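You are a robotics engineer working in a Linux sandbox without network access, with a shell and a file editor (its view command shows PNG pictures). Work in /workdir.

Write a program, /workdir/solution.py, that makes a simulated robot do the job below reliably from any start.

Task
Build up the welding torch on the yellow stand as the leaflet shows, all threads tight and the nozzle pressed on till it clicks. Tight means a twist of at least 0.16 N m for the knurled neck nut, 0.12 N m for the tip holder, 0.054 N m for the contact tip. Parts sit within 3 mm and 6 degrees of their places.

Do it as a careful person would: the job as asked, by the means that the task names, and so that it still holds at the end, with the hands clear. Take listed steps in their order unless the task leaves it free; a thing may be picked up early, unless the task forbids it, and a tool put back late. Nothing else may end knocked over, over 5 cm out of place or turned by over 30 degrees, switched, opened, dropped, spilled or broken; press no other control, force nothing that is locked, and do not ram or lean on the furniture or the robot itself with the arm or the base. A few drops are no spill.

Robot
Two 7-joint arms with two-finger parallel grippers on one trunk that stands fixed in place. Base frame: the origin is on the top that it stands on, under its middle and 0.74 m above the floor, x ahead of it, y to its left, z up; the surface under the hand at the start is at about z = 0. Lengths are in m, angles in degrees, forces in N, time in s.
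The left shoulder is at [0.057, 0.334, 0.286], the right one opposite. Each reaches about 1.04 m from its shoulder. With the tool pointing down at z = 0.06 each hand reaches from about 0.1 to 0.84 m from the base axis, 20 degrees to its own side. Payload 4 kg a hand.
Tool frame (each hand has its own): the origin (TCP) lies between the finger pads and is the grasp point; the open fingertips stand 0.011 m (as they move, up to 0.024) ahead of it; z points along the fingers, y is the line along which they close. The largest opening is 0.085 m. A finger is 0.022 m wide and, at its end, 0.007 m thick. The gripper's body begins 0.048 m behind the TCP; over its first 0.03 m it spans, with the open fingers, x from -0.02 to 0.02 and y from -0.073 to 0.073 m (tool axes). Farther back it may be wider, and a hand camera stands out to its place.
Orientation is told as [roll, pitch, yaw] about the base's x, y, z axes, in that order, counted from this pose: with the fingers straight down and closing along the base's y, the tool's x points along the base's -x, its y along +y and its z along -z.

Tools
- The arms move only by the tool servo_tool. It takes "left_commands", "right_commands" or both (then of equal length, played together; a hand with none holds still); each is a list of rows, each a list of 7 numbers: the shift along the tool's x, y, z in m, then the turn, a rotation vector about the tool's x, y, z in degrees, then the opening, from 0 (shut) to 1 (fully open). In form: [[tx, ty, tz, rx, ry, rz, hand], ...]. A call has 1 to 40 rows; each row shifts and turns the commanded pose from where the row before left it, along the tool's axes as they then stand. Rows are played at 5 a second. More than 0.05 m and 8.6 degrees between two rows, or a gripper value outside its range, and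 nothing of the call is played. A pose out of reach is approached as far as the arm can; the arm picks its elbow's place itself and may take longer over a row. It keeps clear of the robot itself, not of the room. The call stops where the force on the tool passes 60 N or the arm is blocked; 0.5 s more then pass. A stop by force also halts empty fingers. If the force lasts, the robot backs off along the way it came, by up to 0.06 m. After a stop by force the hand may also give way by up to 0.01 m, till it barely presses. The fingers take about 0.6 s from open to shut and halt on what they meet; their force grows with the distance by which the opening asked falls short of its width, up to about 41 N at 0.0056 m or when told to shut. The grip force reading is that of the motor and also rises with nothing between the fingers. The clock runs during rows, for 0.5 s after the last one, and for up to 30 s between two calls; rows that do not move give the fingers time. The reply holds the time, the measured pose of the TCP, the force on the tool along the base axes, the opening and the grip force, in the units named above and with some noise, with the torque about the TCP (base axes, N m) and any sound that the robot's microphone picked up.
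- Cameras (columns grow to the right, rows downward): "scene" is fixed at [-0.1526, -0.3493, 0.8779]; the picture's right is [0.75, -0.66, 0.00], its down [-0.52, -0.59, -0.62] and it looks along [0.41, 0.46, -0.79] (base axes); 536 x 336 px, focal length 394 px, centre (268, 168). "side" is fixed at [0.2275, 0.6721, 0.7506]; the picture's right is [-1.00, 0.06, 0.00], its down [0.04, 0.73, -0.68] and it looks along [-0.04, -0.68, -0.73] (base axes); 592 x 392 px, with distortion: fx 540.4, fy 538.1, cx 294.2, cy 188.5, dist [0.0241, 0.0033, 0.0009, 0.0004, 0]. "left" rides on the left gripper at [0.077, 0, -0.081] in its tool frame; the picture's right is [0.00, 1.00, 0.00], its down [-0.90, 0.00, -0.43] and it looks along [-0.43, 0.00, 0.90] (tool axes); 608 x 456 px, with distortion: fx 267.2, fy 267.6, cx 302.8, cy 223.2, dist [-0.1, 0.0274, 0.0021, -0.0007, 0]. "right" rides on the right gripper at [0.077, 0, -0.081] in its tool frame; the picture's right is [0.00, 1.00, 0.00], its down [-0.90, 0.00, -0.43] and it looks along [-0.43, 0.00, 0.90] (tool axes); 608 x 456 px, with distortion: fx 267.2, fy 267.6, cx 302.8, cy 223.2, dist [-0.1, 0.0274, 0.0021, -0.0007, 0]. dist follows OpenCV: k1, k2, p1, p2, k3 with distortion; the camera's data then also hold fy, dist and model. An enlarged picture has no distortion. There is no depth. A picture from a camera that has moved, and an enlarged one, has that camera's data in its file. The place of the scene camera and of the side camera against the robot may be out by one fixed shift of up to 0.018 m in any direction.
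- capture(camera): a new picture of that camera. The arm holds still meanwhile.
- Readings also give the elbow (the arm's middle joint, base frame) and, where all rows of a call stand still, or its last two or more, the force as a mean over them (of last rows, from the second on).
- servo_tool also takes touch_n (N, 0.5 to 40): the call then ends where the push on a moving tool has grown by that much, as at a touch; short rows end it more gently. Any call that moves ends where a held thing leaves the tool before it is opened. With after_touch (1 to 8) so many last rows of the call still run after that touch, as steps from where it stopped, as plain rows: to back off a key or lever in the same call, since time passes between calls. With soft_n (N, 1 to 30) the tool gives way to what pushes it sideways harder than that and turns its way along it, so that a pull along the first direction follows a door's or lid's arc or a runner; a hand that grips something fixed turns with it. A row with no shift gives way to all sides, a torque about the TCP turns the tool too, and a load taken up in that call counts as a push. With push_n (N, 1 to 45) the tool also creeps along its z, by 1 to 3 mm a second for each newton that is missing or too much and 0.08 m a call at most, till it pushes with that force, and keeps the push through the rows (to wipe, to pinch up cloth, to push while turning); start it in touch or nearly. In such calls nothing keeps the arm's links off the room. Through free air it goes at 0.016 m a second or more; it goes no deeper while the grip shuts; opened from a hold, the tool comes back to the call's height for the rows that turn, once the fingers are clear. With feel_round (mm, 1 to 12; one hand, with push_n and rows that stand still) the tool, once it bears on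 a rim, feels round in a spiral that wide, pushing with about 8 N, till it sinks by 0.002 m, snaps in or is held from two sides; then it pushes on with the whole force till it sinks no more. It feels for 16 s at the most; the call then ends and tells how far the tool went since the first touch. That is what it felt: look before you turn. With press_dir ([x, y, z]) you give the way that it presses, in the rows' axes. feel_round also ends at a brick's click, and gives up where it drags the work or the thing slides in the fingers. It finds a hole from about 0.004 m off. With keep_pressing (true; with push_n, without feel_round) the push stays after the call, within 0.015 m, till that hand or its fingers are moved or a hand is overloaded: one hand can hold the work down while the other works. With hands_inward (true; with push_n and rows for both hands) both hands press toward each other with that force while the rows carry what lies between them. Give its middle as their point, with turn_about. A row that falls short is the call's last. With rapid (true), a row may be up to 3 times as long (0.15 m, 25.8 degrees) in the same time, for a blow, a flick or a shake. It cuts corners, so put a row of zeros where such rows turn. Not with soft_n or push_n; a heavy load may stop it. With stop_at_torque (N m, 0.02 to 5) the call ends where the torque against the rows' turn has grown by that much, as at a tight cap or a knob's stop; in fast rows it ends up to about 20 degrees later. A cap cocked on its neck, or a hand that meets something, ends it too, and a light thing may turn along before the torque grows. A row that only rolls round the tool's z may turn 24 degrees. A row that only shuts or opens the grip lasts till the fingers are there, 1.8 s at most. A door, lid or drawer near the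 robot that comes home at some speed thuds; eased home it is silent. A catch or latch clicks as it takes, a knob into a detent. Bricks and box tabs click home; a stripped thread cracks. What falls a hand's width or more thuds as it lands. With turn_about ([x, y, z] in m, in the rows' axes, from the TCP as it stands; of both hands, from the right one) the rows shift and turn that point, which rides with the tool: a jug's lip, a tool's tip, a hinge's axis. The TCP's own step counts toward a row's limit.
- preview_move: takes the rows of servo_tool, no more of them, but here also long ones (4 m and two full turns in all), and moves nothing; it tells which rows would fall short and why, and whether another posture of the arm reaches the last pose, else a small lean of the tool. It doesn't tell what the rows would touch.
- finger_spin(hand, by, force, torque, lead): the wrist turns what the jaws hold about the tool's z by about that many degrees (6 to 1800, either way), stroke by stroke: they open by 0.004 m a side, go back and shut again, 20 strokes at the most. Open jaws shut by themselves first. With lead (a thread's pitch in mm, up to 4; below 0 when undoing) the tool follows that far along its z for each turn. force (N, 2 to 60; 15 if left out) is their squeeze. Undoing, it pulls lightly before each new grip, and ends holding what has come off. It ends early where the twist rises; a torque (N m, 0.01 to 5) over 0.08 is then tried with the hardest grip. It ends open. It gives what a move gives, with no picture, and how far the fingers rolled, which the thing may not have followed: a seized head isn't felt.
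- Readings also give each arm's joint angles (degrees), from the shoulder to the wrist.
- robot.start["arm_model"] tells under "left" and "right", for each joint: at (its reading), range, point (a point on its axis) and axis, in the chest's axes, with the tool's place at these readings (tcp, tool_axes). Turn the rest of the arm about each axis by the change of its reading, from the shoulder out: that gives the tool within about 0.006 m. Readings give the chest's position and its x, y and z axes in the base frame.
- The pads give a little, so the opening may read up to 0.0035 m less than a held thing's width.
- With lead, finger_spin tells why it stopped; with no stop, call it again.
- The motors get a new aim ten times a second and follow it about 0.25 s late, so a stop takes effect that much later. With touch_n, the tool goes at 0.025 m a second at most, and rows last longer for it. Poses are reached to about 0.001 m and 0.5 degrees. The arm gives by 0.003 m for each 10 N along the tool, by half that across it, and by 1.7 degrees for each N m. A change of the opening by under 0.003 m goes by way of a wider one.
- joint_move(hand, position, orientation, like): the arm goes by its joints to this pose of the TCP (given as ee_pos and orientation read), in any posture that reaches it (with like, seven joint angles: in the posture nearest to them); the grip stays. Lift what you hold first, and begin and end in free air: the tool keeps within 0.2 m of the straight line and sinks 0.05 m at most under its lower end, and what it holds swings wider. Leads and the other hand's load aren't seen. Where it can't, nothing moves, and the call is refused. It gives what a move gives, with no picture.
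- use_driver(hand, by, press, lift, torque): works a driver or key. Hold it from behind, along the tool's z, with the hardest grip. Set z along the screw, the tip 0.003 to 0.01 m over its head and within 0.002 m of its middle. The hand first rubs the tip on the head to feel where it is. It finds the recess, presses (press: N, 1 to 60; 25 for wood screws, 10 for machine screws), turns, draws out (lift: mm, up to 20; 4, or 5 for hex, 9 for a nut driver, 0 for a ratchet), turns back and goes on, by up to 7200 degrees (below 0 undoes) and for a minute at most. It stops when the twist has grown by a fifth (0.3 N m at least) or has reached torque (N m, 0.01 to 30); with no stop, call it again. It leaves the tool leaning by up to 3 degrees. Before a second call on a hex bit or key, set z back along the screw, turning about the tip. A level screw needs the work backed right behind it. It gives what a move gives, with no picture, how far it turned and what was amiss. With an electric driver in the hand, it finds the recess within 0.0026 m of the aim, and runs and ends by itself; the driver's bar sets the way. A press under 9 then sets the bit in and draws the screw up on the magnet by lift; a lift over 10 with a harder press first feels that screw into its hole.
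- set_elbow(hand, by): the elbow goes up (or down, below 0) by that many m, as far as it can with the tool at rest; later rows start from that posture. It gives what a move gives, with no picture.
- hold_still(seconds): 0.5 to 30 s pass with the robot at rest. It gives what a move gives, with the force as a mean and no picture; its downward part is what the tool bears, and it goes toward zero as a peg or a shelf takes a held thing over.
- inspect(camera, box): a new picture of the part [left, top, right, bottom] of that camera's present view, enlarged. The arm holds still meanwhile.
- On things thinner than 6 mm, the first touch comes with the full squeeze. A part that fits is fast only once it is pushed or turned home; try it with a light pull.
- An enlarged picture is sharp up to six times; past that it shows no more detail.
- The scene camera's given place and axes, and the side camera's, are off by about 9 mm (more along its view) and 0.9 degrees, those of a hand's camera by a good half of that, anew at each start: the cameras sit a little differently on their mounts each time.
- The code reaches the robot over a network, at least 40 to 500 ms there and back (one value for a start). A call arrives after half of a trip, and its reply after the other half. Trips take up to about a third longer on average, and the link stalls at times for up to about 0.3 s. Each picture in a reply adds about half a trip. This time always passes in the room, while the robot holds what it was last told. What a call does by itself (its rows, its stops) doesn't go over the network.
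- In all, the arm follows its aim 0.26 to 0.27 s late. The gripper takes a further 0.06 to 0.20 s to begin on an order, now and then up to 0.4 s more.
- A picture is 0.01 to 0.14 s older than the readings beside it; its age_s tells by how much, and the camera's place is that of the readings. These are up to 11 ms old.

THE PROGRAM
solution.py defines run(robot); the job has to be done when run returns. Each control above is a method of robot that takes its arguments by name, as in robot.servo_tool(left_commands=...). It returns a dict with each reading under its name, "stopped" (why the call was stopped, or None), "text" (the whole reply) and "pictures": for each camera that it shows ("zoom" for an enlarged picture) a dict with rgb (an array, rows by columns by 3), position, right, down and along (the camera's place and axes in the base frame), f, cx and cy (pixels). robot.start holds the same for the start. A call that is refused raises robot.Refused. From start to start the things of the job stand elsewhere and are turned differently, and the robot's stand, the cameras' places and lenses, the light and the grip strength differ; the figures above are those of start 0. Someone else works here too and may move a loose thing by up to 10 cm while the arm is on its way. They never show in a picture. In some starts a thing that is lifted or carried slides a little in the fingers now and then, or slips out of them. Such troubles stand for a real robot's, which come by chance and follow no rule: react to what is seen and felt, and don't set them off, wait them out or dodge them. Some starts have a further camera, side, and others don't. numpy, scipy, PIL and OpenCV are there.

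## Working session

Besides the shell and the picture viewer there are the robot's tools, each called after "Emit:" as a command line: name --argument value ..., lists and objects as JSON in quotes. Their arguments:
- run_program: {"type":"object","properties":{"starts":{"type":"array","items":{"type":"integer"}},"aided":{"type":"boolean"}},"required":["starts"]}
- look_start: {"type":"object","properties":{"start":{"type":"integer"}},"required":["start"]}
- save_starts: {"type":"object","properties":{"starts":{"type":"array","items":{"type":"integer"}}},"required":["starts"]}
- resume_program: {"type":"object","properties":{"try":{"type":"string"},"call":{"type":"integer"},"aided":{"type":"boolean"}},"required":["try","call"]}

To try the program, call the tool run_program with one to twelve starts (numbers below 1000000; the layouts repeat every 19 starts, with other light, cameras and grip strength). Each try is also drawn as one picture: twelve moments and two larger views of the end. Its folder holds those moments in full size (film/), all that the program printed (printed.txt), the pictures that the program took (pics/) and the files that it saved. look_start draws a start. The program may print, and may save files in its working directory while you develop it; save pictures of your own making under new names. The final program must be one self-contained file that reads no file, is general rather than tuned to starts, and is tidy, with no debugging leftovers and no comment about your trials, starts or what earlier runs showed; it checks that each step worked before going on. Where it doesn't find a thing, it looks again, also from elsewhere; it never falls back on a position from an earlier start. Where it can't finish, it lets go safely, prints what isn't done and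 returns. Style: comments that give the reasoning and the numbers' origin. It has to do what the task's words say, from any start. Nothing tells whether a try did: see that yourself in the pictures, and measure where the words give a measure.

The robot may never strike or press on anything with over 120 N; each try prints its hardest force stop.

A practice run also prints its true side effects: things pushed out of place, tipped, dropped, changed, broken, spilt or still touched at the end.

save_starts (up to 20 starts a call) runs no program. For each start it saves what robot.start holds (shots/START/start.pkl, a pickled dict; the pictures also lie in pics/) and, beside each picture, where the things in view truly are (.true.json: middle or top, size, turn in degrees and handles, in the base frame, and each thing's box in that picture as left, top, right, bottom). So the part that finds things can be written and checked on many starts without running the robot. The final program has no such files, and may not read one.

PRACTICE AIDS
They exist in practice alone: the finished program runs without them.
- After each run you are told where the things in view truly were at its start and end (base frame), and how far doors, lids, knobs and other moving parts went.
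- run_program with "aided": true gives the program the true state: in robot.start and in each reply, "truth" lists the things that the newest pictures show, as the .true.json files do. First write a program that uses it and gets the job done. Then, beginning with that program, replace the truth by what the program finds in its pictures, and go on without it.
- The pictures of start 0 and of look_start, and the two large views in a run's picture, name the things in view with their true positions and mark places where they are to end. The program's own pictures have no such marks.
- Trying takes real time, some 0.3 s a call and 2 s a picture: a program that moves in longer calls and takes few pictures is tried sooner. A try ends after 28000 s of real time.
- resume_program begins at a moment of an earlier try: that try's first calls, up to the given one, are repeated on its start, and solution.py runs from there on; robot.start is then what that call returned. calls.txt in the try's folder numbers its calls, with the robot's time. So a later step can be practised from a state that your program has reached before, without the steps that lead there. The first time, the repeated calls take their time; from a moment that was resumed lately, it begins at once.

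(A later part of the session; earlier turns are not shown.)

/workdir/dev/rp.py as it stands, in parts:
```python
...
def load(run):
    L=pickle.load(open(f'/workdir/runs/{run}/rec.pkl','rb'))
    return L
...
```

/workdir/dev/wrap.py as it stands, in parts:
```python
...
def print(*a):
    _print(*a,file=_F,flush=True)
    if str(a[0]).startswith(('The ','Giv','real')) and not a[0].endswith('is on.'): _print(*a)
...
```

```bash
cd /workdir/dev; cat src/80_job*
```

```text
# ---------------------------------------------------------------- the job

ATTEMPTS = 10           # for each part
ALOFT = 0.38            # a move by the joints may sink 0.05 m, and the leaflet is 0.265 m high
TORQUE_NOISE = 0.02     # the scatter of a single reading, which the robot does not average
IN_EASY_REACH = np.array([0.45, 0, 0])   # midway in the reach of both hands


def pecks(part, count):
    """Offsets (shift, turn) at which to try a part that catches, the likeliest first.

    The chamfers forgive about 1.2 mm and the neck's socket 3 degrees, which the aim may just miss.
    """
    shifts = np.vstack([[0, 0, 0], ring(1.5, 0, 6), ring(2.8, 0, 10)]) * MM
    offsets = itertools.product(shifts, range(-16, 17, 4) if part.plug else [0])
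    ranked = sorted(offsets, key=lambda each: math.hypot(norm(each[0]) / MM, each[1] / 4))
    return ranked[:3 * count if part.plug else count]


def feel_down(arm, part, goal, offsets):
    """Lowers the part by touch; where it catches, it is lifted and tried at the next offset."""
    def foot():
        return arm.tool(arm.load.pose.p)[2]

    def is_down():
        return foot() < part.rest + part.slack

    def hover(pose, height):
        tool = pose.moved(UP * (height + 2.5 * MM - pose.p[2])) @ arm.load.pose.inv()
        arm.follow([arm.tool.moved(UP * (tool.p[2] - arm.tool.p[2])), tool], FEELING)

    def touch():
        arm.follow([arm.tool.moved(UP * (part.rest - 7 * MM - foot()))], FEELING, touch_n=2.5)
        return foot()

    over_rim = goal.moved(UP * (part.rim + 8 * MM - part.rest))
    if arm.follow([over_rim @ arm.load.pose.inv()], WARY, touch_n=3):
        return False
    caught, untried = part.rim + 3 * MM, list(offsets)
    if part.slack < 2 * MM:
        # No picture tells so small a drop, so the rim is felt first, 3 mm beside the hole.
        hover(goal.moved(arm.tool.R[:, 1] * 3 * MM), caught)
        error, caught = touch() - part.rim, part.rim
        if abs(error) > 6 * MM:
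            return False
        arm.load = Solid(part.shape, arm.load.pose @ Pose(-UP * error))
    while untried and not is_down():
        shift, spin = untried.pop(0)
        hover(goal.moved(shift).turned("z", spin), caught)
        touch()
        if not is_down():
            arm.push(7)
        if foot() < min(caught, part.rim) - 4 * MM:   # past one narrow place, which has centred it
            goal, untried = arm.tool @ arm.load.pose, list(offsets)
        caught = foot()
    return is_down() and foot() > part.rest - 4 * MM   # any lower, it is beside the torch


def is_tight(twists, torque):
    """Whether the last three or more readings exceed the torque by more than noise explains."""
    excess = np.minimum((np.array(twists[::-1]) - torque) / TORQUE_NOISE, 3)   # no one spike decides
    return any(excess[:count].sum() > 3 * count ** 0.5 for count in range(3, len(twists) + 1))


class Screwing:
    """A hand that screws a part down in strokes, each from the first pose clockwise along an arc."""

    STEPS = 12   # of 3 degrees; from the first resistance, each thread is tight within 25 degrees

    def __init__(self, part, arm, first, arc):
        self.part, self.arm, self.first, self.arc = part, arm, first, arc
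        self.band, self.start, self.along = part.flats or part.band, part.pose, 0

    def tools(self, angles, holding):
        """The tool's poses at those angles along the arc; holding, it follows the thread."""
        levels = [self.part.level(holding * (angle - self.along)) for angle in angles]
        return [self.start.upright(level).turned("z", -angle) @ self.start.inv() @ self.first
                for level, angle in zip(levels, angles)]

    def go_back(self, angle):
        self.arm.go(self.tools(np.r_[self.along:angle:-8, angle], False), opening=self.band.width + GAPE)
        self.along = angle

    def turn(self, span, pace, **stops):
        """Turns the part by span, at pace a row; tells if a stop ended that."""
        arm, part = self.arm, self.part
        angles = self.along + np.linspace(0, span, math.ceil(span / pace) + 1)[1:]
        stopped = arm.follow(self.tools(angles, True), **stops)
        gain = (heading(self.first.R[:, 1]) - heading(arm.tool.R[:, 1]) - self.along + 20) % 360 - 20
        part.wound, self.along = part.wound + gain, self.along + gain
        part.pose = self.start.upright(part.level()).turned("z", -self.along)
        return stopped

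    def tighten(self):
        """Turns on by small steps while something resists; gives the twists, each read at rest."""
        twists, torque = [], self.part.torque
        while len(twists) < self.STEPS and self.along < self.arc - 4 and not is_tight(twists, torque):
            # A stop eases the hand, so the first steps say nothing about the thread.
            if len(twists) > 4 and np.mean(twists[2:]) < 1.5 * TORQUE_NOISE:
                break
            self.turn(0 if twists and twists[-1] > torque + 3 * TORQUE_NOISE else 3, 3)
            twists.append(self.arm.twist(self.start.p))
        return twists

    def stroke(self):
        """Takes a new grip and turns; gives the twist that the part has borne, if that is enough."""
        arm, part = self.arm, self.part
        limit = min(0.1, 1.25 * part.torque)
        self.go_back((self.along + 5) % 60 - 5 if part.flats else 0)
        arm.mind_elbow()
        arm.go(self.tools([self.along], False))
        arm.set_fingers(0)
        if not arm.holds(self.band):
            raise Trouble("it is not between the fingers")
        while (left := self.arc - self.along) > 4:
            # The seat is hard and a stop comes late, so the last third of a turn is slow.
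            brisk = min(left, part.thread - 120 - part.wound)
            span, pace = (brisk, 8) if brisk > 8 else (min(left, 95), 2.5)
            stopped = self.turn(span, pace, stop_at_torque=limit)
            twists = self.tighten() if stopped or arm.twist(self.start.p) > 2 * TORQUE_NOISE else []
            if is_tight(twists, part.torque):
                return np.mean(twists[-3:])
            # Where the pads slip, a reading at rest shows only two thirds of the twist that
            # they gave while turning. The stop judges that one, and without noise.
            if len(twists) == self.STEPS:
                return limit if stopped and limit > part.torque else None
        return None


@dataclass(eq=False)
class Place:
    """Where a part can be put."""

    poses: list     # those that it may have there
    lift: float     # from how far above it comes straight down
    slack: float    # how far short of it the part may be let go
    on_torch: bool = False
    keyed: bool = False   # whether the part's roll matters there


class Job:
    def __init__(self, robot):
        self.robot = robot
        self.arms = [Arm(robot, "left"), Arm(robot, "right")]
        self.bench = Bench(robot, self.arms)
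        self.undone = list(self.bench.parts)
        # The arms and tool axes with which the present part was last tried, and went wrong.
        self.tried, self.shunned = [], []
        self.handled, self.block_shifted = self.undone[0], False

    def build(self):
        for last in (False, False, True):
            try:
                self.survey()
                break
            except Trouble as trouble:
                if last:
                    raise
                print(f"Looking round once more: {trouble}.")
        for part in self.bench.parts:
            self.mount(part)
            self.undone.remove(part)
            print(f"The {part.name} is on.")

    # ------------------------------------------------------------ getting about

    def rooms(self, but=None):
        return [Room(arm, self.bench, but) for arm in self.arms]

    def draw_in(self, arm, posture):
        if arm.tool.p[2] < ALOFT - 0.01:
            route = Room(arm, self.bench).route(forward(arm.shoulder, posture)[1])
            arm.follow(itertools.takewhile(lambda tool: tool.p[2] < ALOFT + BRISK, route))
        if not arm.is_in(posture):
            arm.assume(posture)
        if arm.opening < WIDEST and not arm.load:   # open fingers hide the least from the camera
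            arm.set_fingers(WIDEST)

    def park(self, but=None):
        for arm in self.arms:
            if arm is not but:
                self.draw_in(arm, arm.aside)

    def overlook(self):
        """Whole pictures from all cameras, with the arms at their lookouts."""
        for arm in sorted(self.arms, key=lambda arm: arm.is_in(arm.aside)):
            self.draw_in(arm, arm.lookout)
        return [self.bench.overlook(camera) for camera in self.bench.cameras]

    def travel(self, arm, tool):
        if arm.is_at(tool, 0.02, 20):
            arm.go([tool], WARY)
            return
        self.park(but=arm)
        arm.mind_elbow()
        arm.go(Room(arm, self.bench).route(tool))

    # ------------------------------------------------------------ looking

    def survey(self):
        bench = self.bench
        for camera in bench.cameras:
            camera.mount, camera.calibrated = Pose(), False
        for arm in self.arms:
            inward = unit((arm.shoulder - arm.tool.p) * (1, 1, 0))
            arm.follow([arm.tool.moved((UP + inward) * max(0.0, ALOFT - arm.tool.p[2]))])
        for azimuth in (8, 25):
            for arm in self.arms:
                arm.lookout[0] = azimuth * arm.side
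            views = self.overlook()
            if bench.find(bench.leaflet, views) and bench.find(bench.stand, views):
                break
        else:
            raise Trouble("the stand and the leaflet are not both to be seen")
        for thing in (bench.stand, bench.leaflet):
            thing.pose = thing.pose.upright(0)
        # Only its side pipe tells the stand's back, which is toward the leaflet, from its front.
        if bench.stand.pose.inv()(bench.leaflet.middle)[1] < 0:
            bench.stand.pose = bench.stand.pose.turned("z", 180)
        for arm in self.arms:
            outward = np.r_[-60 * arm.side, DRAWN_IN, 0]
            if Room(arm, bench).is_free(arm.lookout, outward, ON_THE_WAY):
                arm.aside = outward
        self.calibrate()
        views = self.overlook()
        bench.refind(bench.leaflet, views)
        # Large things come first, so that no piece of one is taken for a small one.
        loose = sorted([bench.block, *bench.parts], key=lambda thing: -np.ptp(thing.shape.box, 0).prod())
        for thing in loose:
            bench.find(thing, views)
        for thing in loose:
            if not thing.pose:
                self.search(thing, bench.stand.pose.p)

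    def calibrate(self):
        """Fits the stand's place and the cameras' mounts to pictures from all round it."""
        bench, stand = self.bench, self.bench.stand
        near, far, freest = [], {}, dict.fromkeys(bench.fixed, 0)

        def take_pictures(arm):
            near.append(bench.look(arm.camera, stand, stand.middle, 0.015))
            # The arms get in a fixed camera's way, so its freest view of the stand is kept.
            for camera, merit in bench.watchers(stand, stand.pose).items():
                if merit > 1.05 * freest.get(camera, np.inf):
                    far[camera], freest[camera] = bench.look(camera, stand, stand.middle, 0.025), merit

        def sightings(view, share):
            guess = sweep([view], stand, [stand.pose], lattice(0.06, stand.grain))[0]
            found = fit([view], stand, fit([view], stand, guess, SEEMINGLY).pose, SEEMINGLY)
            return found.seen if found.merit > BORNE_OUT and found.share > share else []

        for arm in self.arms:
            take_pictures(arm)
        for arm in self.arms:
            room = Room(arm, bench)
            aspects = (0.24, 20, 0), (0.28, 45, 90), (0.24, 20, 180), (0.28, 45, 270)
            tools = [room.viewpoint(stand.middle, distance, slant, bearing, 30)
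                     for distance, slant, bearing in aspects]
            for tool in sorted(filter(None, tools), key=lambda tool: room.posture(tool)[5]):
                self.travel(arm, tool)
                take_pictures(arm)
        seen = [edges for view in near if view for edges in sightings(view, 0)]
        if len(seen) < 4:
            raise Trouble("the stand does not show well from close by")
        stand.pose, miss = reconcile(seen, stand.pose, ON_THE_GROUND)
        if miss > MM:
            raise Trouble("the pictures of the stand do not agree")
        # One picture has to show most of the stand, and each round finds more of its true edges.
        for view in 3 * list(far.values()):
            if seen := sightings(view, 0.55):
                reconcile(seen, stand.pose, np.zeros(6))
        bench.cameras = [camera for camera in bench.cameras if camera.calibrated]

    def vantages(self, point, distance, slant):
        """Brings one hand's camera to look at the point, and then the other's."""
        for arm in sorted(self.arms, key=lambda arm: arm.is_in(arm.aside)):
            bearing = heading(arm.shoulder - point)
            if tool := Room(arm, self.bench).viewpoint(point, distance, slant, bearing, 180):
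                self.travel(arm, tool)
                yield arm.camera

    def prospects(self, near):
        """Whole pictures: from the lookouts, then from all over the bench."""
        yield self.overlook()
        points = [point for point in near * (1, 1, 0) + lattice(0.9, 0.3)
                  if self.bench.inland(point) > 0]
        for point in sorted(points, key=lambda point: norm(point - near)):
            for camera in self.vantages(point, 0.45, 10):
                yield [self.bench.overlook(camera)]

    def search(self, thing, lost_at):
        """Looks for the thing from ever more places, till a look from close by bears it out."""
        bench = self.bench
        for views in self.prospects(lost_at):
            if thing is not bench.block and len(views) > 1:
                bench.refind(bench.block, views)
            sighted = bench.find(thing, views) or bench.find_on_top(thing, views[:2])
            if sighted and self.look_closely(thing):
                return True
            thing.pose = None
        return False

    def look_closely(self, thing):
        """Measures the thing anew; from above, except where only a slant shows its plug."""
        slant = 55 if thing.plug and slope(thing.pose.axis) < 30 else 10
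        return any(self.look_round(camera, thing)
                   or self.bench.refind(thing, [self.bench.overlook(camera)])
                   for camera in self.vantages(thing.middle, 0.28, slant))

    def look_round(self, camera, part):
        """Measures the part's neighbours, then the part; tells if that was seen in its place."""
        bench = self.bench
        for thing in (bench.block, *self.undone):
            if (thing.pose and thing is not part and thing.solid.distance(part.middle) < 0.1
                    and camera in bench.watchers(thing, thing.pose)
< truncated lines 317-346 >
...      if mishap:
                    self.take_stock(part)
                    mishap = False
                if not (part.pose or self.search(part, lost_at)):
                    break
                # What twice would not go fast is not sitting right, and is set on anew.
                if not self.is_on(part) or in_vain == 2:
                    in_vain = 0
                    self.move(part, self.torch_place(part))
                if self.is_on(part):
                    in_vain += 1
                    if part.pitch or part.snaps:
                        self.fasten(part)
                    return
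            except (Trouble, self.robot.Refused) as trouble:
                print(f"The {part.name}: {trouble}.")
                self.tried, self.shunned, mishap = [], self.shunned + self.tried, True
                lost_at = min((arm.tool.p for arm in self.arms), key=lambda p: p[2])
        else:
            raise Trouble(f"the {part.name} will not go on")
        raise Trouble(f"the {part.name} is nowhere to be seen")

    def take_stock(self, part):
        """Sees what a mishap has left on the torch, and puts back a loose part that came off."""
        self.let_go()
        self.find_on_torch(part)
        for under, over in itertools.pairwise(self.bench.parts):
            if over is part and not under.pitch and part not in self.bench.torch():
                self.find_on_torch(under)
                if not self.is_on(under):
                    self.mount(under)

    def torch_place(self, part):
        top = max(thing.solid.high[2] for thing in self.bench.torch() if thing is not part)
        poses = [self.bench.on_torch(part.rest).turned("z", yaw)
                 for yaw in range(0, 360, 180 if part.plug else 15)]
        lift = top - part.rest + 0.014 + slide(part)
        return Place(poses, lift, part.slack, on_torch=True, keyed=bool(part.plug))

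    def bench_place(self, part, tilt, count=3):
        """Free spots in easy reach, where the part can stand or lie while the grip is changed."""
        solids = self.bench.solids(but=part)

        def freedom(point):
            room = min(solid.distance(point + UP * 0.005) for solid in solids)
            return min(room, self.bench.inland(point), 0.12) - 0.1 * norm(point - IN_EASY_REACH)

        spots = sorted(IN_EASY_REACH + lattice(0.35, 0.07), key=freedom)[-count:]
        # A part that lies awkwardly is not laid down the same way again.
        rests = [rest.turned("z", roll) for rest in tipped(part.shape, tilt)[::3] for roll in (0, 180)
                 if not part.pose or rest.axis[:2] @ part.pose.axis[:2] < 0.4]
        poses = [rest.moved(spot) for spot in spots for rest in rests]
        return Place(poses, clearance(part), slack=0.01)

    def is_on(self, part):
        return (part in self.bench.torch() and slope(part.pose.axis) < 8
                and part.seat - 0.004 < part.pose.p[2] < part.rest + 0.004)

    def move(self, part, *torch):
        """Takes the part to the torch or else to a free spot, from where another grip may do."""
        places = [*torch, *(self.bench_place(part, tilt) for tilt in part.steady)]
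        pick, place = self.approach(part, places)
        self.take(part, *pick)
        if place.on_torch:
            self.set_on(pick.arm, part, place)
        else:
            self.set_down(pick.arm, part, [place])

    def approach(self, part, places):
        """Brings a hand over the part, for a grip that suits the first possible of the places."""
        sure = part in self.bench.torch()
        for _ in range(5):
            if choice := plan_pick(self.rooms(), part, places, self.shunned):
                pick, place = choice
                self.tried, grip = [(pick.arm, pick.tool.R)], part.pose.inv() @ pick.tool
                self.travel(pick.arm, pick.tool.moved(pick.way * clearance(part)))
                # A last look from there, since somebody may have moved it meanwhile.
                if part not in self.bench.torch() and self.look_round(pick.arm.camera, part):
                    if tool := self.same_grip(part, grip, pick):
                        return pick._replace(tool=tool), place
                    continue
                if sure:
                    return choice
            elif sure and not (self.clear_round(part) or self.shift_block(part) or self.roll_out(part)):
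                raise Trouble("no hand can get at it")
            sure = self.look_again(part)
        raise Trouble("it does not stay where it was seen")

    def clear_round(self, part):
        """Puts one of the waiting parts farther off, if it is near enough to hinder the hand."""
        gaps = {other: other.solid.distance(part.middle) for other in self.undone if other.pose}
        for other in sorted(gaps, key=gaps.get):
            if (other is not part and gaps[other] < 0.08
                    and plan_pick(self.rooms(), other, [self.bench_place(other, 0)], [])):
                self.move(other)
                return True
        return False

    def shift_block(self, part):
        """Moves the block 3 cm away from a part that is against it; once only, as 5 cm is the limit."""
        block = self.bench.block
        if self.block_shifted or not block.pose or block.solid.gap(part.solid, 0.03) > 0.02:
            return False
        way = unit((block.middle - part.middle) * (1, 1, 0)) * 0.03
        opening = 2 * block.shape.high[1] + GAPE
        if not (choice := plan_shift(self.rooms(but=block), block, way)):
            return False
        arm, tool = choice
        self.travel(arm, tool.moved(UP * clearance(block)))
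        arm.go([tool], WARY, opening, touch_n=4)
        arm.set_fingers(0)
        self.block_shifted, block.pose = True, block.pose.moved(way)
        arm.follow([tool.moved(UP * 2 * MM), tool.moved(way + UP * 2 * MM), tool.moved(way)], FEELING)
        arm.set_fingers(opening)
        arm.rise(clearance(block))
        return True

    def roll_out(self, part):
        """Rolls a part that lies against something away from it, under the shut fingertips."""
        choice = part.pose.is_lying and plan_roll(self.rooms(but=part), part)
        if not choice:
            return False
        arm, start, end = choice
        self.travel(arm, start.moved(UP * clearance(part)))
        arm.go([start.moved(UP * 5 * MM)], WARY, opening=0, touch_n=4)
        arm.follow([start.moved(-UP * 6 * MM)], FEELING, touch_n=2.5)
        pressed = arm.tool.moved(-UP * 1.5 * MM)
        arm.follow([pressed, pressed.moved(end.p - start.p)], FEELING)
        arm.rise(clearance(part))
        arm.set_fingers(WIDEST)
        return True

    def same_grip(self, part, grip, pick):
        """The tool's pose for that grip, if the hand is still over it and has a free way down."""
        arm, _, opening, way = pick
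        alike = [roll for roll in range(360) if not part.plug or abs(wrap(roll, 180)) < 12]
        tool = max((part.pose.turned("z", roll) @ grip for roll in alike),
                   key=lambda each: np.sum(each.R * arm.tool.R))
        if arm.is_at(tool.moved(way * clearance(part)), 0.02, 30):
            return cheapest([Room(arm, self.bench).visit(tool, opening, clearance(part), way)])[1]
        return None

    def take(self, part, arm, tool, opening, way):
        self.handled = part
        arm.go([tool.moved(way * clearance(part)), tool.moved(way * 3 * MM)], WARY, opening, touch_n=4)
        arm.go([tool], FEELING, touch_n=4)
        arm.set_fingers(0)
        if not arm.holds(part.band):
            raise Trouble(f"the fingers closed to {arm.width / MM:.0f} mm, which is not its width")
        # Closing has laid it along the pads, midway between them.
        held = arm.tool.inv() @ part.pose
        R = rotation(np.cross(held.axis, unit(held.axis * (1, 0, 1)))) @ held.R
        arm.load = Solid(part.shape, Pose(held(part.waist) * (1, 0, 1) - R @ part.waist, R))
        lift = self.torch_place(part).lift if part in self.bench.torch() else clearance(part)
        part.pose, part.wound = None, 0
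        arm.rise(lift, way)
        if not arm.holds(part.band):   # it has slid to a thinner stretch, and hangs that much lower
            self.bench.measure_held(arm, part)

    def carry(self, arm, part, place):
        """Carries the part to above the place; gives the pose that it will have there, or None."""
        def trial(tool):
            yield from room.visit(tool, part.band.width + GAPE, place.lift)
            yield 3 * max(0, 0.5 - self.bench.second_sight(arm, tool.moved(UP * place.lift)))
            return tool

        room, grip = Room(arm, self.bench), arm.load.pose.inv()
        roll = 0 if place.keyed else 90 - heading(grip.R[:, 1])
        for short in (0, place.slack):
            tools = [(pose.turned("z", roll) @ grip).moved(UP * short) for pose in place.poses]
            if tool := cheapest(map(trial, tools))[1]:
                self.travel(arm, tool.moved(UP * place.lift))
                return (tool @ arm.load.pose).moved(-UP * short)
        return None

    def aim(self, arm, part, place, knocked=False):
        """Carries the part there and measures it in the fingers, in which it may have slid."""
        goal = self.carry(arm, part, place)
        for _ in range(3):
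            if goal:
                measured_at = arm.tool
                self.bench.measure_held(arm, part, knocked)
                goal = self.carry(arm, part, place)
                if arm.is_at(measured_at):
                    break
        return goal

    def release(self, arm, part, lift):
        part.pose, arm.load = arm.tool @ arm.load.pose, None
        arm.set_fingers(part.band.width + GAPE)
        arm.rise(lift)

    def set_down(self, arm, part, places):
        for place in places:
            if goal := self.aim(arm, part, place):
                tool = goal @ arm.load.pose.inv()
                if not arm.follow([tool.moved(UP * place.slack)], WARY, touch_n=4):
                    arm.follow([tool.moved(-UP * 3 * MM)], FEELING, touch_n=2.5)
                self.release(arm, part, place.lift)
                return
        raise Trouble(f"there is no place to set the {part.name} down")

    def set_on(self, arm, part, torch):
        for count, knocked in ((7, False), (17, True)):
            goal = self.aim(arm, part, torch, knocked)
            if not goal:
                raise Trouble("it has slid too far in the fingers")
            start = arm.tool
            if feel_down(arm, part, goal, pecks(part, count)):
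                if part.snaps:   # over the first ridge, which takes about 8 N and then holds it straight
                    arm.push(11)
                self.release(arm, part, torch.lift)
                self.find_on_torch(part)
                if not self.is_on(part):
                    raise Trouble("it did not stay in its place")
                return
            # Back to the axis before going up, so as to drag nothing along.
            arm.follow([start.moved(UP * (arm.tool.p[2] + 2 * MM - start.p[2])), start], WARY)
        raise Trouble("it catches on its way down")

    def let_go(self):
        """Gets the hands empty and clear, wherever a mishap has left them."""
        part = self.handled
        for arm in self.arms:
            if not arm.load and arm.opening == 0:
                arm.set_fingers(max(arm.width, part.band.width) + GAPE)
            if height := Room(arm, self.bench).headroom():
                arm.rise(height)
            if arm.load:
                tilts = (*part.steady, *part.tilts[1:], slope((arm.tool @ arm.load.pose).axis))
                places = (self.bench_place(part, tilt, count) for count in (3, 20) for tilt in tilts)
                self.set_down(arm, part, places)

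    # ------------------------------------------------------------ making fast

    def fasten(self, part):
        """Screws or presses the part home, and checks in pictures that it is still there."""
        part.pose = Pose(self.bench.stand.pose.p, part.pose.R).upright(min(part.pose.p[2], part.rest))
        if part.pitch:
            self.screw(part)
        else:
            self.press(part)
        self.find_on_torch(part)
        if not self.is_on(part):
            raise Trouble("it is not in its place")
        if part.pitch and part.wound < part.thread / 2 and part.pose.p[2] > part.seat + 2.5 * MM:
            raise Trouble("it has come tight above its seat")

    def screw(self, part):
        """Turns the part clockwise, stroke by stroke, till the wrist feels the twist asked for."""
        part.pose = part.pose.upright(part.level())
        lift = self.torch_place(part).lift + part.shape.high[2]
        if not (choice := plan_strokes(self.rooms(), part, lift)):
            raise Trouble("no hand has room to turn it")
        hand = Screwing(part, *choice)
        self.travel(hand.arm, hand.first.moved(UP * lift))
        hand.arm.go([hand.first.moved(UP * 3 * MM)], WARY, hand.band.width + GAPE, touch_n=4)
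        while not (twist := hand.stroke()):
            if part.wound > part.thread + 1500:
                part.wound = part.thread
                raise Trouble("it turns without coming tight")
        print(f"The {part.name} has borne a twist of {twist:.2f} N m.")
        hand.go_back(0)
        hand.arm.rise(lift)

    def press(self, part):
        """Presses on the part's rim with the fingertips; it clicks home at about 15 N."""
        opening, gap, lift = 0.01, 0.006, 0.03
        top = part.pose.moved(UP * (part.shape.high[2] + fingertips(opening) + gap))

        def trial(room, yaw):
            tool = yield from room.visit(top.turned("z", yaw) @ Pose(R=FINGERS_DOWN), opening, lift)
            return room.arm, tool

        choice = cheapest(trial(room, yaw) for room in self.rooms() for yaw in range(0, 360, 15))[1]
        if not choice:
            raise Trouble("no hand has room to press it")
        arm, tool = choice
        self.travel(arm, tool.moved(UP * lift))
        arm.go([tool], WARY, opening=opening, touch_n=4)
        arm.follow([tool.moved(-UP * 0.05)], FEELING, touch_n=28)
        # It may have clicked already as it was set on; then its height tells.
        height = part.pose.p[2] + gap + arm.tool.p[2] - tool.p[2]
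        home = "snap" in arm.heard or height < part.seat + 1.5 * MM
        arm.rise(lift + 0.02)
        arm.set_fingers(WIDEST)
        if not home:
            raise Trouble("it did not click")


def run(robot):
    job = Job(robot)
    try:
        job.build()
        print("The torch is built up.")
    except (Trouble, robot.Refused) as trouble:
        print(f"Giving up: {trouble}. Not done:", ", ".join(part.name for part in job.undone))
    if job.bench.stand.pose:   # till that is found, the arms stay drawn in
        try:
            if job.undone:
                job.let_go()
            job.park()
        except (Trouble, robot.Refused) as trouble:
            print(f"The hands are not clear: {trouble}.")
```

```bash
cd /workdir/dev; cat rp.py; cat > a1.py <<'E'
import pickle,sys,numpy as np
for r in sys.argv[1:]:
    L=pickle.load(open(f'/workdir/runs/{r}/rec.pkl','rb')); last={}
    for i,(n,k,rep) in enumerate(L):
        if isinstance(rep,str): continue
        for t in rep.get('truth',[]):
            c=np.array(t['centre'])
            if t['name']=='contact tip' and (t['name'] not in last or np.linalg.norm(c-last[t['name']])>0.002): print(r,i,rep['time'],t['name'],c,t['tilt'])
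            last[t['name']]=c
E
python a1.py 035_start133 035_start135 | head -20; ls /workdir/shots | tr '\n' ' '
```

```text
"""Helpers to read a recorded run."""
from u import *
def load(run):
    L=pickle.load(open(f'/workdir/runs/{run}/rec.pkl','rb'))
    return L
def dec(r):
    r=dict(r); r['pictures']={c:{**p,'rgb':cv2.imdecode(p['rgb'],1)} for c,p in r.get('pictures',{}).items()}; return r
def pic(L,i):
    return list(dec(L[i][2])['pictures'].values())[0]
import re,sol
from sol import *
class Run:
    def __init__(s,name):
        s.L=load(name); s.start=dec(s.L[0][2]); s.txt=''.join(open(f).read() for f in glob.glob(f'/workdir/runs/{name}/[lp]*.txt'))
        s.arms={n:Arm(s,n) for n in('left','right')}; s.bench=Bench(s,list(s.arms.values())); s.cams={c.name:c for c in s.bench.cameras}
        num=lambda t:np.array([float(x) for x in t.split()])
        m=re.search(r'CAL \[(.*?)\] (\S+)',s.txt)
        if m: s.bench.stand.pose=Pose(num(m[1])).turned('z',float(m[2]))
        for n,a,b in re.findall(r'\n    (left|right|scene|side) \[(.*?)\] \[(.*?)\]',s.txt):
            s.cams[n].mount=Pose(num(a)*MM,rotation(np.radians(num(b)))); s.cams[n].calibrated=True
        s.parts={p.name.split()[-1]:p for p in s.bench.parts}
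    def at(s,i):
        for n,k,r in s.L[:i+1]:
            if isinstance(r,dict) and 'left_ee_pos' in r:
                last=r
        for a in s.arms.values(): a.read(last)
    def view(s,i):
        s.at(i); return View(pic(s.L,i),s.cams[s.L[i][1]['camera']])
    def truth(s,i,name):
        for n,k,r in s.L[i::-1]:
            for t in (r.get('truth',[]) if isinstance(r,dict) else []):
                if t['name'].split()[-1]==name: return {a:b for a,b in t.items() if a not in('box','size','name')}
    def calls(s,a,b):
        for i in range(a,b):
            n,k,r=s.L[i]; h=k.get('hand') or ('left' if 'left_commands' in k else 'right')
            print(i,n[:7],{x[:7]:(y if 'commands' not in x else len(y)) for x,y in k.items() if x not in('position','orientation','like')},*([r['time'],r[h+'_ee_pos'],r[h+'_orientation'],r[h+'_wrist_force'],r[h+'_torque'],r[h+'_width'],r['stopped'] and r['stopped'][:30],r.get('heard','')] if isinstance(r,dict) and 'left_ee_pos' in r else []))
    def place_all(s,i):
        for th in (s.bench.leaflet,s.bench.block,*s.bench.parts):
            t=s.truth(i,th.name.split()[-1]); th.pose=None
            if t and t['tilt']<20: th.pose=Pose([*t['centre'][:2],t['foot_top_z'][0]]).turned('z',t['yaw'])
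035_start133 0 0.0 contact tip [ 0.191 -0.076  0.026] 0
035_start133 271 800.5 contact tip [ 0.19  -0.075  0.084] 1
035_start133 272 803.8 contact tip [ 0.191 -0.041  0.265] 1
035_start133 276 808.2 contact tip [ 0.189 -0.04   0.237] 1
035_start133 277 809.6 contact tip [ 0.186 -0.04   0.236] 1
035_start133 278 811.5 contact tip [ 0.186 -0.04   0.23 ] 1
035_start133 279 813.4 contact tip [ 0.189 -0.041  0.232] 1
035_start133 280 815.0 contact tip [ 0.19  -0.04   0.228] 0
035_start133 306 917.1 contact tip [ 0.19  -0.041  0.225] 0
035_start135 0 0.0 contact tip [ 0.445 -0.145  0.026] 0
035_start135 269 650.5 contact tip [ 0.446 -0.145  0.085] 1
035_start135 270 653.8 contact tip [ 0.439 -0.108  0.263] 1
035_start135 273 656.5 contact tip [ 0.441 -0.109  0.263] 1
035_start135 274 658.6 contact tip [ 0.441 -0.109  0.238] 0
035_start135 275 660.6 contact tip [ 0.437 -0.109  0.234] 0
035_start135 276 662.5 contact tip [ 0.437 -0.109  0.23 ] 0
035_start135 277 664.3 contact tip [ 0.44  -0.109  0.232] 0
035_start135 278 666.0 contact tip [ 0.44  -0.109  0.228] 0
0 1 10 11 12 13 14 15 16 17 18 19 2 20 21 22 23 24 25 26 27 28 29 3 30 31 32 33 34 35 36 37 38 39 4 5 6 7 8 9 
```

```bash
cd /workdir/dev; cat src/60_bench*
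```

```text
# ---------------------------------------------------------------- finding things

BORNE_OUT = 0.55    # the merit above which a fit is believed
EXPECTED = 0.42     # the same where the part is expected; an empty place scores under 0.25
NEAR = 0.015        # how far from its known place a thing may show before it counts as moved


def slide(part):
    """How far a part can slide in the fingers and still be held."""
    return float(np.clip(0.65 * part.shape.high[2], 0.014, 0.043))


def best_fit(views, thing, guesses, play, axes=np.eye(3), *, key):
    """The best of the fits that these guesses lead to."""
    found = max((fit(views, thing, pose, play, axes) for pose in guesses), key=key)
    if not thing.plug:
        return found
    # The neck keeps its roll unless the plug shows another; from near its axis the collar hides it.
    if thing.pose:
        found.pose = found.pose.turned("z", heading(thing.pose.R[:, 0] @ found.pose.R))
    pose, view = found.pose, max(views, key=lambda view: slope(found.pose.inv()(view.pose.p)))
    if slope(pose.inv()(view.pose.p)) < 28:
        return found

    def rolled(spin):
        # The plug is fitted by itself, or a small error of place would pass for a large turn.
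        plug = fit([view], thing.plug, pose @ spin, (2, 2, 2, 0, 0, 20), pose.R)
        whole = fit(views, thing, Pose(pose.p, plug.pose.R), (*play[:3], 0, 0, 0), axes)
        return plug.form + 2 * whole.form + 0.04 * abs(plug.pose.R[:, 0] @ pose.R[:, 0]), whole

    return max(map(rolled, thing.plug.rests), key=lambda each: each[0])[1]


def locate(views, part, expected, guesses, *play):
    """The best fit from these guesses, with a slight leaning toward the expected pose.

    In the hand's shade colours are not to be trusted, so the form alone counts.
    """
    return best_fit(views, part, guesses, *play,
                    key=lambda found: found.form - 3 * norm(found.pose.p - expected.p))


def variants(neck, pose):
    """The neck at each roll and swung a little; at a wrong roll, a fit clings to one flat."""
    middle = Pose(pose(neck.shape.middle))
    return [middle.turned("z", swing) @ middle.inv() @ pose @ spin
            for swing in (-5, -2.5, 0, 2.5, 5) for spin in standing(180, 30)]


def heights(part, pose, low, high):
    """The pose at heights from low to high above its own, close enough for a fit to bridge."""
    step = 2 * part.grain
    return [pose.moved(UP * step * k) for k in range(round(low / step), round(high / step) + 1)]


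def parallax(point, eye, other):
    """The sine of the angle between two lines of sight to the point."""
    return norm(np.cross(unit(eye - point), unit(other - point)))


class Bench:
    """What is known of the bench and the things on it, and the looking that keeps it true."""

    def __init__(self, robot, arms):
        self.arms = arms
        self.fixed = [Camera(robot, name) for name in ("scene", "side")
                      if name in robot.start["pictures"]]
        self.cameras = [arm.camera for arm in arms] + self.fixed
        self.stand, self.leaflet, self.block = make_stand(), make_leaflet(), make_block()
        self.parts = make_parts()
        self.outline = np.zeros((0, 2), np.float32)   # of the bench top, as far as it was seen

    def solids(self, but=None):
        """Everything but the arms."""
        things = [self.stand, self.leaflet, self.block, *self.parts]
        return TRUNK + [thing.solid for thing in things if thing.pose and thing is not but]

    def wall(self):
        """The wall rises from the edge of the bench that the stand's side pipe points to."""
        edge = ((self.outline - self.stand.pose.p[:2]) @ self.stand.pose.R[:2, 1]).max()
        return Solid(WALL_SHAPE, self.stand.pose @ Pose((0, edge, 0)))

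    def inland(self, point):
        """How far inside the bench's edges the point lies."""
        return cv2.pointPolygonTest(self.outline, point[:2].tolist(), True)

    def ground(self, points):
        """The points let down on the bench, or on the plate or the block under them."""
        points = points * (1, 1, 0)
        for thing in (self.stand, self.block):
            if thing.pose:
                points[thing.solid.distance(points + UP * MM) < 0, 2] = thing.shape.bodies[0][:, 2].max()
        return points

    def on_torch(self, height):
        return self.stand.pose.moved(UP * height)

    def torch(self):
        """The stand and the parts that are on it."""
        return [self.stand] + [part for part in self.parts if part.pose
                               and norm((part.pose.p - self.stand.pose.p)[:2]) < 0.012]

    def screens(self, camera, thing):
        """What may hide the thing from the camera."""
        arms = [solid for arm in self.arms for solid in arm.solids]
        eye = camera.told().p
        return self.solids(but=thing) + [solid for solid in arms if solid.distance(eye) > 0.01]

    def overlook(self, camera):
        """A whole picture; the large green areas in it add to the known bench top."""
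        view = camera.capture()
        green = view.coloured(GREEN) & ~view.outline(self.screens(camera, None))
        green = cv2.morphologyEx(np.uint8(green), cv2.MORPH_OPEN, np.ones((7, 7)))
        for contour in cv2.findContours(green, cv2.RETR_EXTERNAL, cv2.CHAIN_APPROX_SIMPLE)[0]:
            if cv2.contourArea(contour) > 0.03 * green.size:
                corners = np.vstack([self.outline, view.on_level(contour, 0)[:, :2]])
                self.outline = cv2.convexHull(np.float32(corners))[:, 0]
        return view

    def look(self, camera, thing, point, doubt):
        """An enlarged picture of the thing, whose middle is within doubt of the point; or None."""
        box = camera.window(point, thing.shape.radius + doubt)
        if box is None:
            return None
        view = camera.zoom(box)
        view.screens = [solid for solid in self.screens(camera, thing) if view.outline([solid]).any()]
        return view

    def recognise(self, view, thing, point, doubt):
        """The thing's pose, if the view shows it resting within doubt of the point."""
        def merit(found):
            return found.merit if self.has_room(thing, found.pose) else 0

        if view is None:
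            return None
        offsets, groups = point * (1, 1, 0) + lattice(doubt, thing.grain), [thing.rests]
        if isinstance(thing, Part):
            offsets, groups = self.ground(offsets), groups + thing.falls
        guesses = [pose for poses in groups for pose in sweep([view], thing, poses, offsets)[:3]]
        # A part that has no room to lie as it seems to may lean on what is in its way.
        for pose in [pose for pose in guesses if pose.is_lying and not self.has_room(thing, pose)]:
            if leaning := self.propped(thing, pose, view.pose.p):
                guesses += sweep([view], thing, leaning, lattice(NEAR, thing.grain))[:3]
        if thing.plug:
            guesses = [sweep([view], thing, variants(thing, pose), lattice(5 * MM, MM))[0]
                       for pose in guesses]
        play = ON_THE_GROUND if view.camera.calibrated else SEEMINGLY
        found = best_fit([view], thing, guesses, play, key=merit)
        # A neck that stands at a slot stands in it, which one view can hardly tell by itself.
        for slot in self.slots(point, doubt) if thing.plug else []:
            sunk = fit([view], thing, sweep([view], thing, [slot], lattice(NEAR, thing.grain))[0])
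            if sunk.merit > max(BORNE_OUT, merit(found) - 0.15):
                return Pose(sunk.pose.p, slot.R)
        return found.pose if merit(found) > BORNE_OUT else None

    def has_room(self, thing, pose, gap=-4 * MM):
        """Whether a part at that pose keeps this gap to stand, block and leaflet."""
        return not isinstance(thing, Part) or all(
            other.solid.gap(Solid(thing.shape, pose), 0.01) > gap
            for other in (self.stand, self.block, self.leaflet) if other.pose)

    def propped(self, part, pose, eye):
        """Poses that look like this one from the eye, with one end down and the other propped up."""
        ray, found = pose(part.shape.middle) - eye, []
        for yaw, tilt in itertools.product((-10, -5, 0, 5, 10), range(36, 145, 2)):
            rest = Pose().turned("z", heading(pose.axis) + yaw) @ tipped(part.shape, tilt, 1)[0]
            rest = rest.moved((eye + ray * (rest(part.shape.middle) - eye)[2] / ray[2]) * (1, 1, 0))
            corners = rest(part.shape.corners)
            rest = rest.moved(UP * self.ground(corners[corners[:, 2] < MM])[:, 2].max())
            leans = not self.has_room(part, rest.moved(UP * 3 * MM), 2.9 * MM)
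            if leans and self.has_room(part, rest, -3 * MM):
                found.append(rest)
        return found

    def slots(self, point, doubt):
        """Where the neck can be in the block: either end may have the slot, 14 mm deep."""
        poses = [self.block.pose @ Pose((x, 0, 0.01)) for x in (-0.03, 0.03) if self.block.pose]
        return [pose for pose in poses if norm((pose.p - point)[:2]) < doubt + NEAR]

    def spot(self, camera, thing, point, doubt):
        """Looks for the thing near the point, and notes its pose if it is there."""
        pose = self.recognise(self.look(camera, thing, point, doubt), thing, point, doubt)
        thing.pose = pose or thing.pose
        return pose is not None

    def find(self, thing, views):
        """Looks for the thing where these whole pictures show its colour, or anything strange."""
        thing.pose, leads = None, []
        for view in views:
            view.screens = self.screens(view.camera, thing)
            known = cv2.dilate(np.uint8(view.outline(view.screens)), np.ones((5, 5))) > 0
            for mask, cost in ((view.coloured(thing.colour), 0), (~view.coloured(GREEN), 3)):
                leads += [(cost + misfit, view.camera, point, thing.shape.radius + 0.008)
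                          for misfit, point in view.patches(mask & ~known, (thing.plug or thing).shape)
                          if cost + misfit < 5.5 and self.inland(point) > -0.02]
            if thing.plug and self.block.pose and view.shows(self.block.pose([UP * 0.03])).all():
                leads.append((0, view.camera, self.block.pose(UP * 0.065), 0.02))
        # Near cameras come first, and none looks twice at the same place.
        leads.sort(key=lambda lead: lead[0] + 3 * norm(lead[1].told().p - lead[2]))
        tried = []
        for _, camera, point, doubt in leads:
            again = any(camera is other and norm(point - spot) < doubt / 2 for other, spot in tried)
            if len(tried) < 10 and not again:
                tried.append((camera, point))
                if self.spot(camera, thing, point, doubt):
                    return True
        return False

    def find_on_top(self, thing, views):
        """Looks for a part on the stand and the block, where find masks it out with them."""
        return isinstance(thing, Part) and any(
            self.spot(view.camera, thing, base.pose(UP * 0.02), 0.08)
            for base in (self.stand, self.block) if base.pose
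            for view in views if view.camera in self.watchers(base, base.pose))

    def refind(self, thing, views):
        """Like find, but what is not found is still kept clear of where it was."""
        before, found = thing.pose, self.find(thing, views)
        thing.pose = thing.pose or before
        return found

    def watchers(self, thing, pose):
        """The cameras that would see the thing at that pose, and how well."""
        merits = {camera: camera.outlook(Solid(thing.shape, pose), self.screens(camera, thing))
                  for camera in self.cameras}
        return {camera: merit for camera, merit in merits.items() if merit > 0}

    def second_sight(self, arm, tool):
        """How much another camera would add to the hand's own view of its load, with the tool there."""
        screens = [Solid(shape, tool) for shape in hand_shapes(arm.width)] + self.solids()
        load = Solid(arm.load.shape, tool @ arm.load.pose)
        return max((camera.outlook(load, screens) * parallax(load.pose.p, tool(SIGHT.p), camera.told().p)
                    for camera in self.cameras if camera is not arm.camera), default=0)

    def close_ups(self, part, pose, doubt):
        """Enlarged pictures of a part off the ground: the best, and the one that adds most to it."""
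        merits, views = self.watchers(part, pose), []
        while merits and len(views) < 2:
            best = max(merits, key=merits.get)
            views.append(self.look(best, part, pose(part.shape.middle), doubt))
            merits = {camera: merit * parallax(pose.p, best.told().p, camera.told().p)
                      for camera, merit in merits.items() if camera is not best}
        return views

    def measure_held(self, arm, part, knocked=False):
        """Notes how the part sits between the pads now."""
        pose = arm.tool @ arm.load.pose
        if not (views := self.close_ups(part, pose, slide(part))):
            return
        # Its weight can only draw it straight down, which even one camera tells.
        pads = Pose(pose(part.shape.middle)).turned("z", heading(arm.tool.R[:, 1]) - 90)
        guesses = heights(part, pose, -slide(part), 0.006)
        found = locate(views, part, pose, guesses, (0.3, 0.3, 5, 0.1, 0, 0), pads.R)
        if parallax(pads.p, views[0].pose.p, views[-1].pose.p) > 0.4:
            # A knock may also shift or pivot it; without one, that has to show clearly.
            poses = [pads.turned("y", pivot) @ pads.inv() @ pose for pivot in range(-30, 31, 3)]
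            guesses = sweep(views, part, poses, lattice(slide(part), part.grain, pads.R[:, 0], UP))[:6]
            free = locate(views, part, pose, guesses + [found.pose], (3, 0.3, 3, 0.1, 8, 0), pads.R)
            if free.form > found.form + (0.02 if knocked else 0.09):
                found = free
        if found.form > EXPECTED:
            arm.load = Solid(part.shape, arm.tool.inv() @ found.pose)

    def measure_on_torch(self, part, pose):
        """Looks for the part at that pose on the torch, or caught somewhat higher, or cocked."""
        if not (views := self.close_ups(part, pose, 0.03)):
            return None
        found = locate(views, part, pose, heights(part, pose, -0.008, 0.03), (1, 1, 5, 1, 1, 5))
        if found.form < BORNE_OUT:
            cocked = [pose.turned("z", way).turned("y", tilt).turned("z", -way)
                      for tilt in (6, 12) for way in range(0, 360, 30)]
            guesses = sweep(views, part, cocked, np.outer(np.arange(-0.004, 0.03, part.grain), UP))
            found = locate(views, part, pose, guesses[:4] + [found.pose], (1, 1, 5, 1, 1, 5))
        return found.pose if found.form > EXPECTED else None
```

Emit:
save_starts --starts '[140,141,142,143,144,145,146,147,148,149,150,151,152,153,154,155,156,157,158,159]'

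```text
shots/140: start.pkl, pics/000_scene.true.json, pics/000_right.true.json, pics/000_left.true.json, pics/000_side.true.json
shots/141: start.pkl, pics/000_scene.true.json, pics/000_right.true.json, pics/000_left.true.json, pics/000_side.true.json
shots/142: start.pkl, pics/000_scene.true.json, pics/000_right.true.json, pics/000_left.true.json, pics/000_side.true.json
shots/143: start.pkl, pics/000_scene.true.json, pics/000_right.true.json, pics/000_left.true.json, pics/000_side.true.json
shots/144: start.pkl, pics/000_scene.true.json, pics/000_right.true.json, pics/000_left.true.json, pics/000_side.true.json
shots/145: start.pkl, pics/000_scene.true.json, pics/000_right.true.json, pics/000_left.true.json, pics/000_side.true.json
shots/146: start.pkl, pics/000_scene.true.json, pics/000_right.true.json, pics/000_left.true.json, pics/000_side.true.json
shots/147: start.pkl, pics/000_scene.true.json, pics/000_right.true.json, pics/000_left.true.json, pics/000_side.true.json
shots/148: start.pkl, pics/000_scene.true.json, pics/000_right.true.json, pics/000_left.true.json, pics/000_side.true.json
shots/149: start.pkl, pics/000_scene.true.json, pics/000_right.true.json, pics/000_left.true.json, pics/000_side.true.json
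shots/150: start.pkl, pics/000_scene.true.json, pics/000_right.true.json, pics/000_left.true.json, pics/000_side.true.json
shots/151: start.pkl, pics/000_scene.true.json, pics/000_right.true.json, pics/000_left.true.json, pics/000_side.true.json
shots/152: start.pkl, pics/000_scene.true.json, pics/000_right.true.json, pics/000_left.true.json, pics/000_side.true.json
shots/153: start.pkl, pics/000_scene.true.json, pics/000_right.true.json, pics/000_left.true.json, pics/000_side.true.json
shots/154: start.pkl, pics/000_scene.true.json, pics/000_right.true.json, pics/000_left.true.json, pics/000_side.true.json
shots/155: start.pkl, pics/000_scene.true.json, pics/000_right.true.json, pics/000_left.true.json, pics/000_side.true.json
shots/156: start.pkl, pics/000_scene.true.json, pics/000_right.true.json, pics/000_left.true.json, pics/000_side.true.json
shots/157: start.pkl, pics/000_scene.true.json, pics/000_right.true.json, pics/000_left.true.json, pics/000_side.true.json
shots/158: start.pkl, pics/000_scene.true.json, pics/000_right.true.json, pics/000_left.true.json, pics/000_side.true.json
shots/159: start.pkl, pics/000_scene.true.json, pics/000_right.true.json, pics/000_left.true.json, pics/000_side.true.json
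```

```bash
cd /workdir/dev; cat stands.json | head -c 900; echo; python - <<'E'
import json
print(json.load(open('/workdir/shots/140/pics/000_scene.true.json')) if 0 else str(json.load(open('/workdir/shots/140/pics/000_scene.true.json')))[:700])
E
cat > a2.py <<'E'
import json,glob,pickle,numpy as np,os,re
S=json.load(open('stands.json'))
def truth(k):
    T={}
    for f in glob.glob(f'/workdir/shots/{k}/pics/*.true.json'):
        j=json.load(open(f)); j=j if isinstance(j,list) else j.get('things',j)
        for t in j: T[t['name']]=t
    return T
if __name__=='__main__':
  ks=sorted(int(k) for k in os.listdir('/workdir/shots'))
  for L in (0,2):
    for k in ks:
        if k%19==L:
            T=truth(k); print(k,*[f"{n.split()[-1][:4]}{[int(round(x*1e3)) for x in T[n]['centre']]}" for n in sorted(T)])
E
python a2.py
```

```text
{"0": [[0.202, -0.0335, 0], -90], "1": [[0.2279, -0.0968, 0.0], -90], "2": [[0.4397, -0.1098, 0], 0], "3": [[0.193, -0.157, 0.0], -90], "4": [[0.234, -0.1263, 0.0], -90], "5": [[0.4306, -0.1119, 0.0], 0], "6": [[0.2119, -0.1478, 0.0], -90], "7": [[0.2318, -0.1309, 0.0], -90], "8": [[0.5529, -0.1259, 0.0], 0], "9": [[0.5261, -0.1063, 0.0], 0], "10": [[0.4073, -0.1033, 0.0], 0], "11": [[0.5284, -0.1101, 0.0], 0], "12": [[0.255, -0.1628, 0.0], -90], "13": [[0.4223, -0.1152, 0.0], 0], "14": [[0.5391, -0.11, 0], 0], "15": [[0.1941, -0.0275, 0.0], -90], "16": [[0.2313, -0.1757, 0.0], -90], "17": [[0.4982, 0.0743, 0.0], -180], "18": [[0.5597, -0.0912, 0.0], 0]}
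{'time_s': 0.0, 'things': [{'name': 'torch neck', 'centre': [0.312, -0.41, 0.065], 'size': [0.022, 0.022, 0.11], 'yaw': -111.0, 'tilt': 0, 'foot_top_z': [0.01, 0.12], 'box': [431, 233, 449, 274]}, {'name': 'insulator', 'centre': [0.119, 0.111, 0.007], 'size': [0.027, 0.027, 0.014], 'yaw': 124.0, 'tilt': 0, 'foot_top_z': [0.0, 0.014], 'box': [160, 247, 171, 259]}, {'name': 'gas diffuser', 'centre': [0.332, 0.087, 0.007], 'size': [0.019, 0.019, 0.014], 'yaw': -103.0, 'tilt': 0, 'foot_top_z': [0.0, 0.014], 'box': [222, 195, 230, 204]}, {'name': 'knurled neck nut', 'centre': [0.166, 0.044, 0.01], 'size': [0.038, 0.038, 0.019], 'yaw': 57.0, 'tilt': 0, 'foot_top_z': [0.0, 0.019], 'box': [193, 239,
0 tip[191, -76, 26] diff[259, 243, 7] nozz[206, 286, 34] insu[236, 143, 7] nut[280, -98, 10] leaf[537, 29, 133] bloc[269, -291, 12] hold[207, -145, 14] neck[256, -318, 65]
19 tip[191, -76, 26] diff[259, 243, 7] nozz[206, 286, 34] insu[236, 143, 7] nut[280, -98, 10] leaf[537, 29, 133] bloc[269, -291, 12] hold[207, -145, 14] neck[256, -318, 65]
38 tip[191, -76, 26] diff[259, 243, 7] nozz[206, 286, 34] insu[236, 143, 7] nut[280, -98, 10] leaf[537, 29, 133] bloc[269, -291, 12] hold[207, -145, 14] neck[256, -318, 65]
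152 tip[191, -76, 26] diff[259, 243, 7] nozz[206, 286, 34] insu[236, 143, 7] nut[280, -98, 10] leaf[537, 29, 133] bloc[269, -291, 12] hold[207, -145, 14] neck[256, -318, 65]
2 tip[445, -145, 26] diff[224, -41, 7] nozz[287, -74, 34] insu[282, -137, 7] nut[202, -266, 10] leaf[506, 246, 133] bloc[659, -108, 12] hold[612, 46, 14] neck[689, -104, 65]
21 tip[445, -145, 26] diff[224, -41, 7] nozz[287, -74, 34] insu[282, -137, 7] nut[202, -266, 10] leaf[506, 246, 133] bloc[659, -108, 12] hold[612, 46, 14] neck[689, -104, 65]
154 tip[445, -145, 26] diff[224, -41, 7] nozz[287, -74, 34] insu[282, -137, 7] nut[202, -266, 10] leaf[506, 246, 133] bloc[659, -108, 12] hold[612, 46, 14] neck[689, -104, 65]
```

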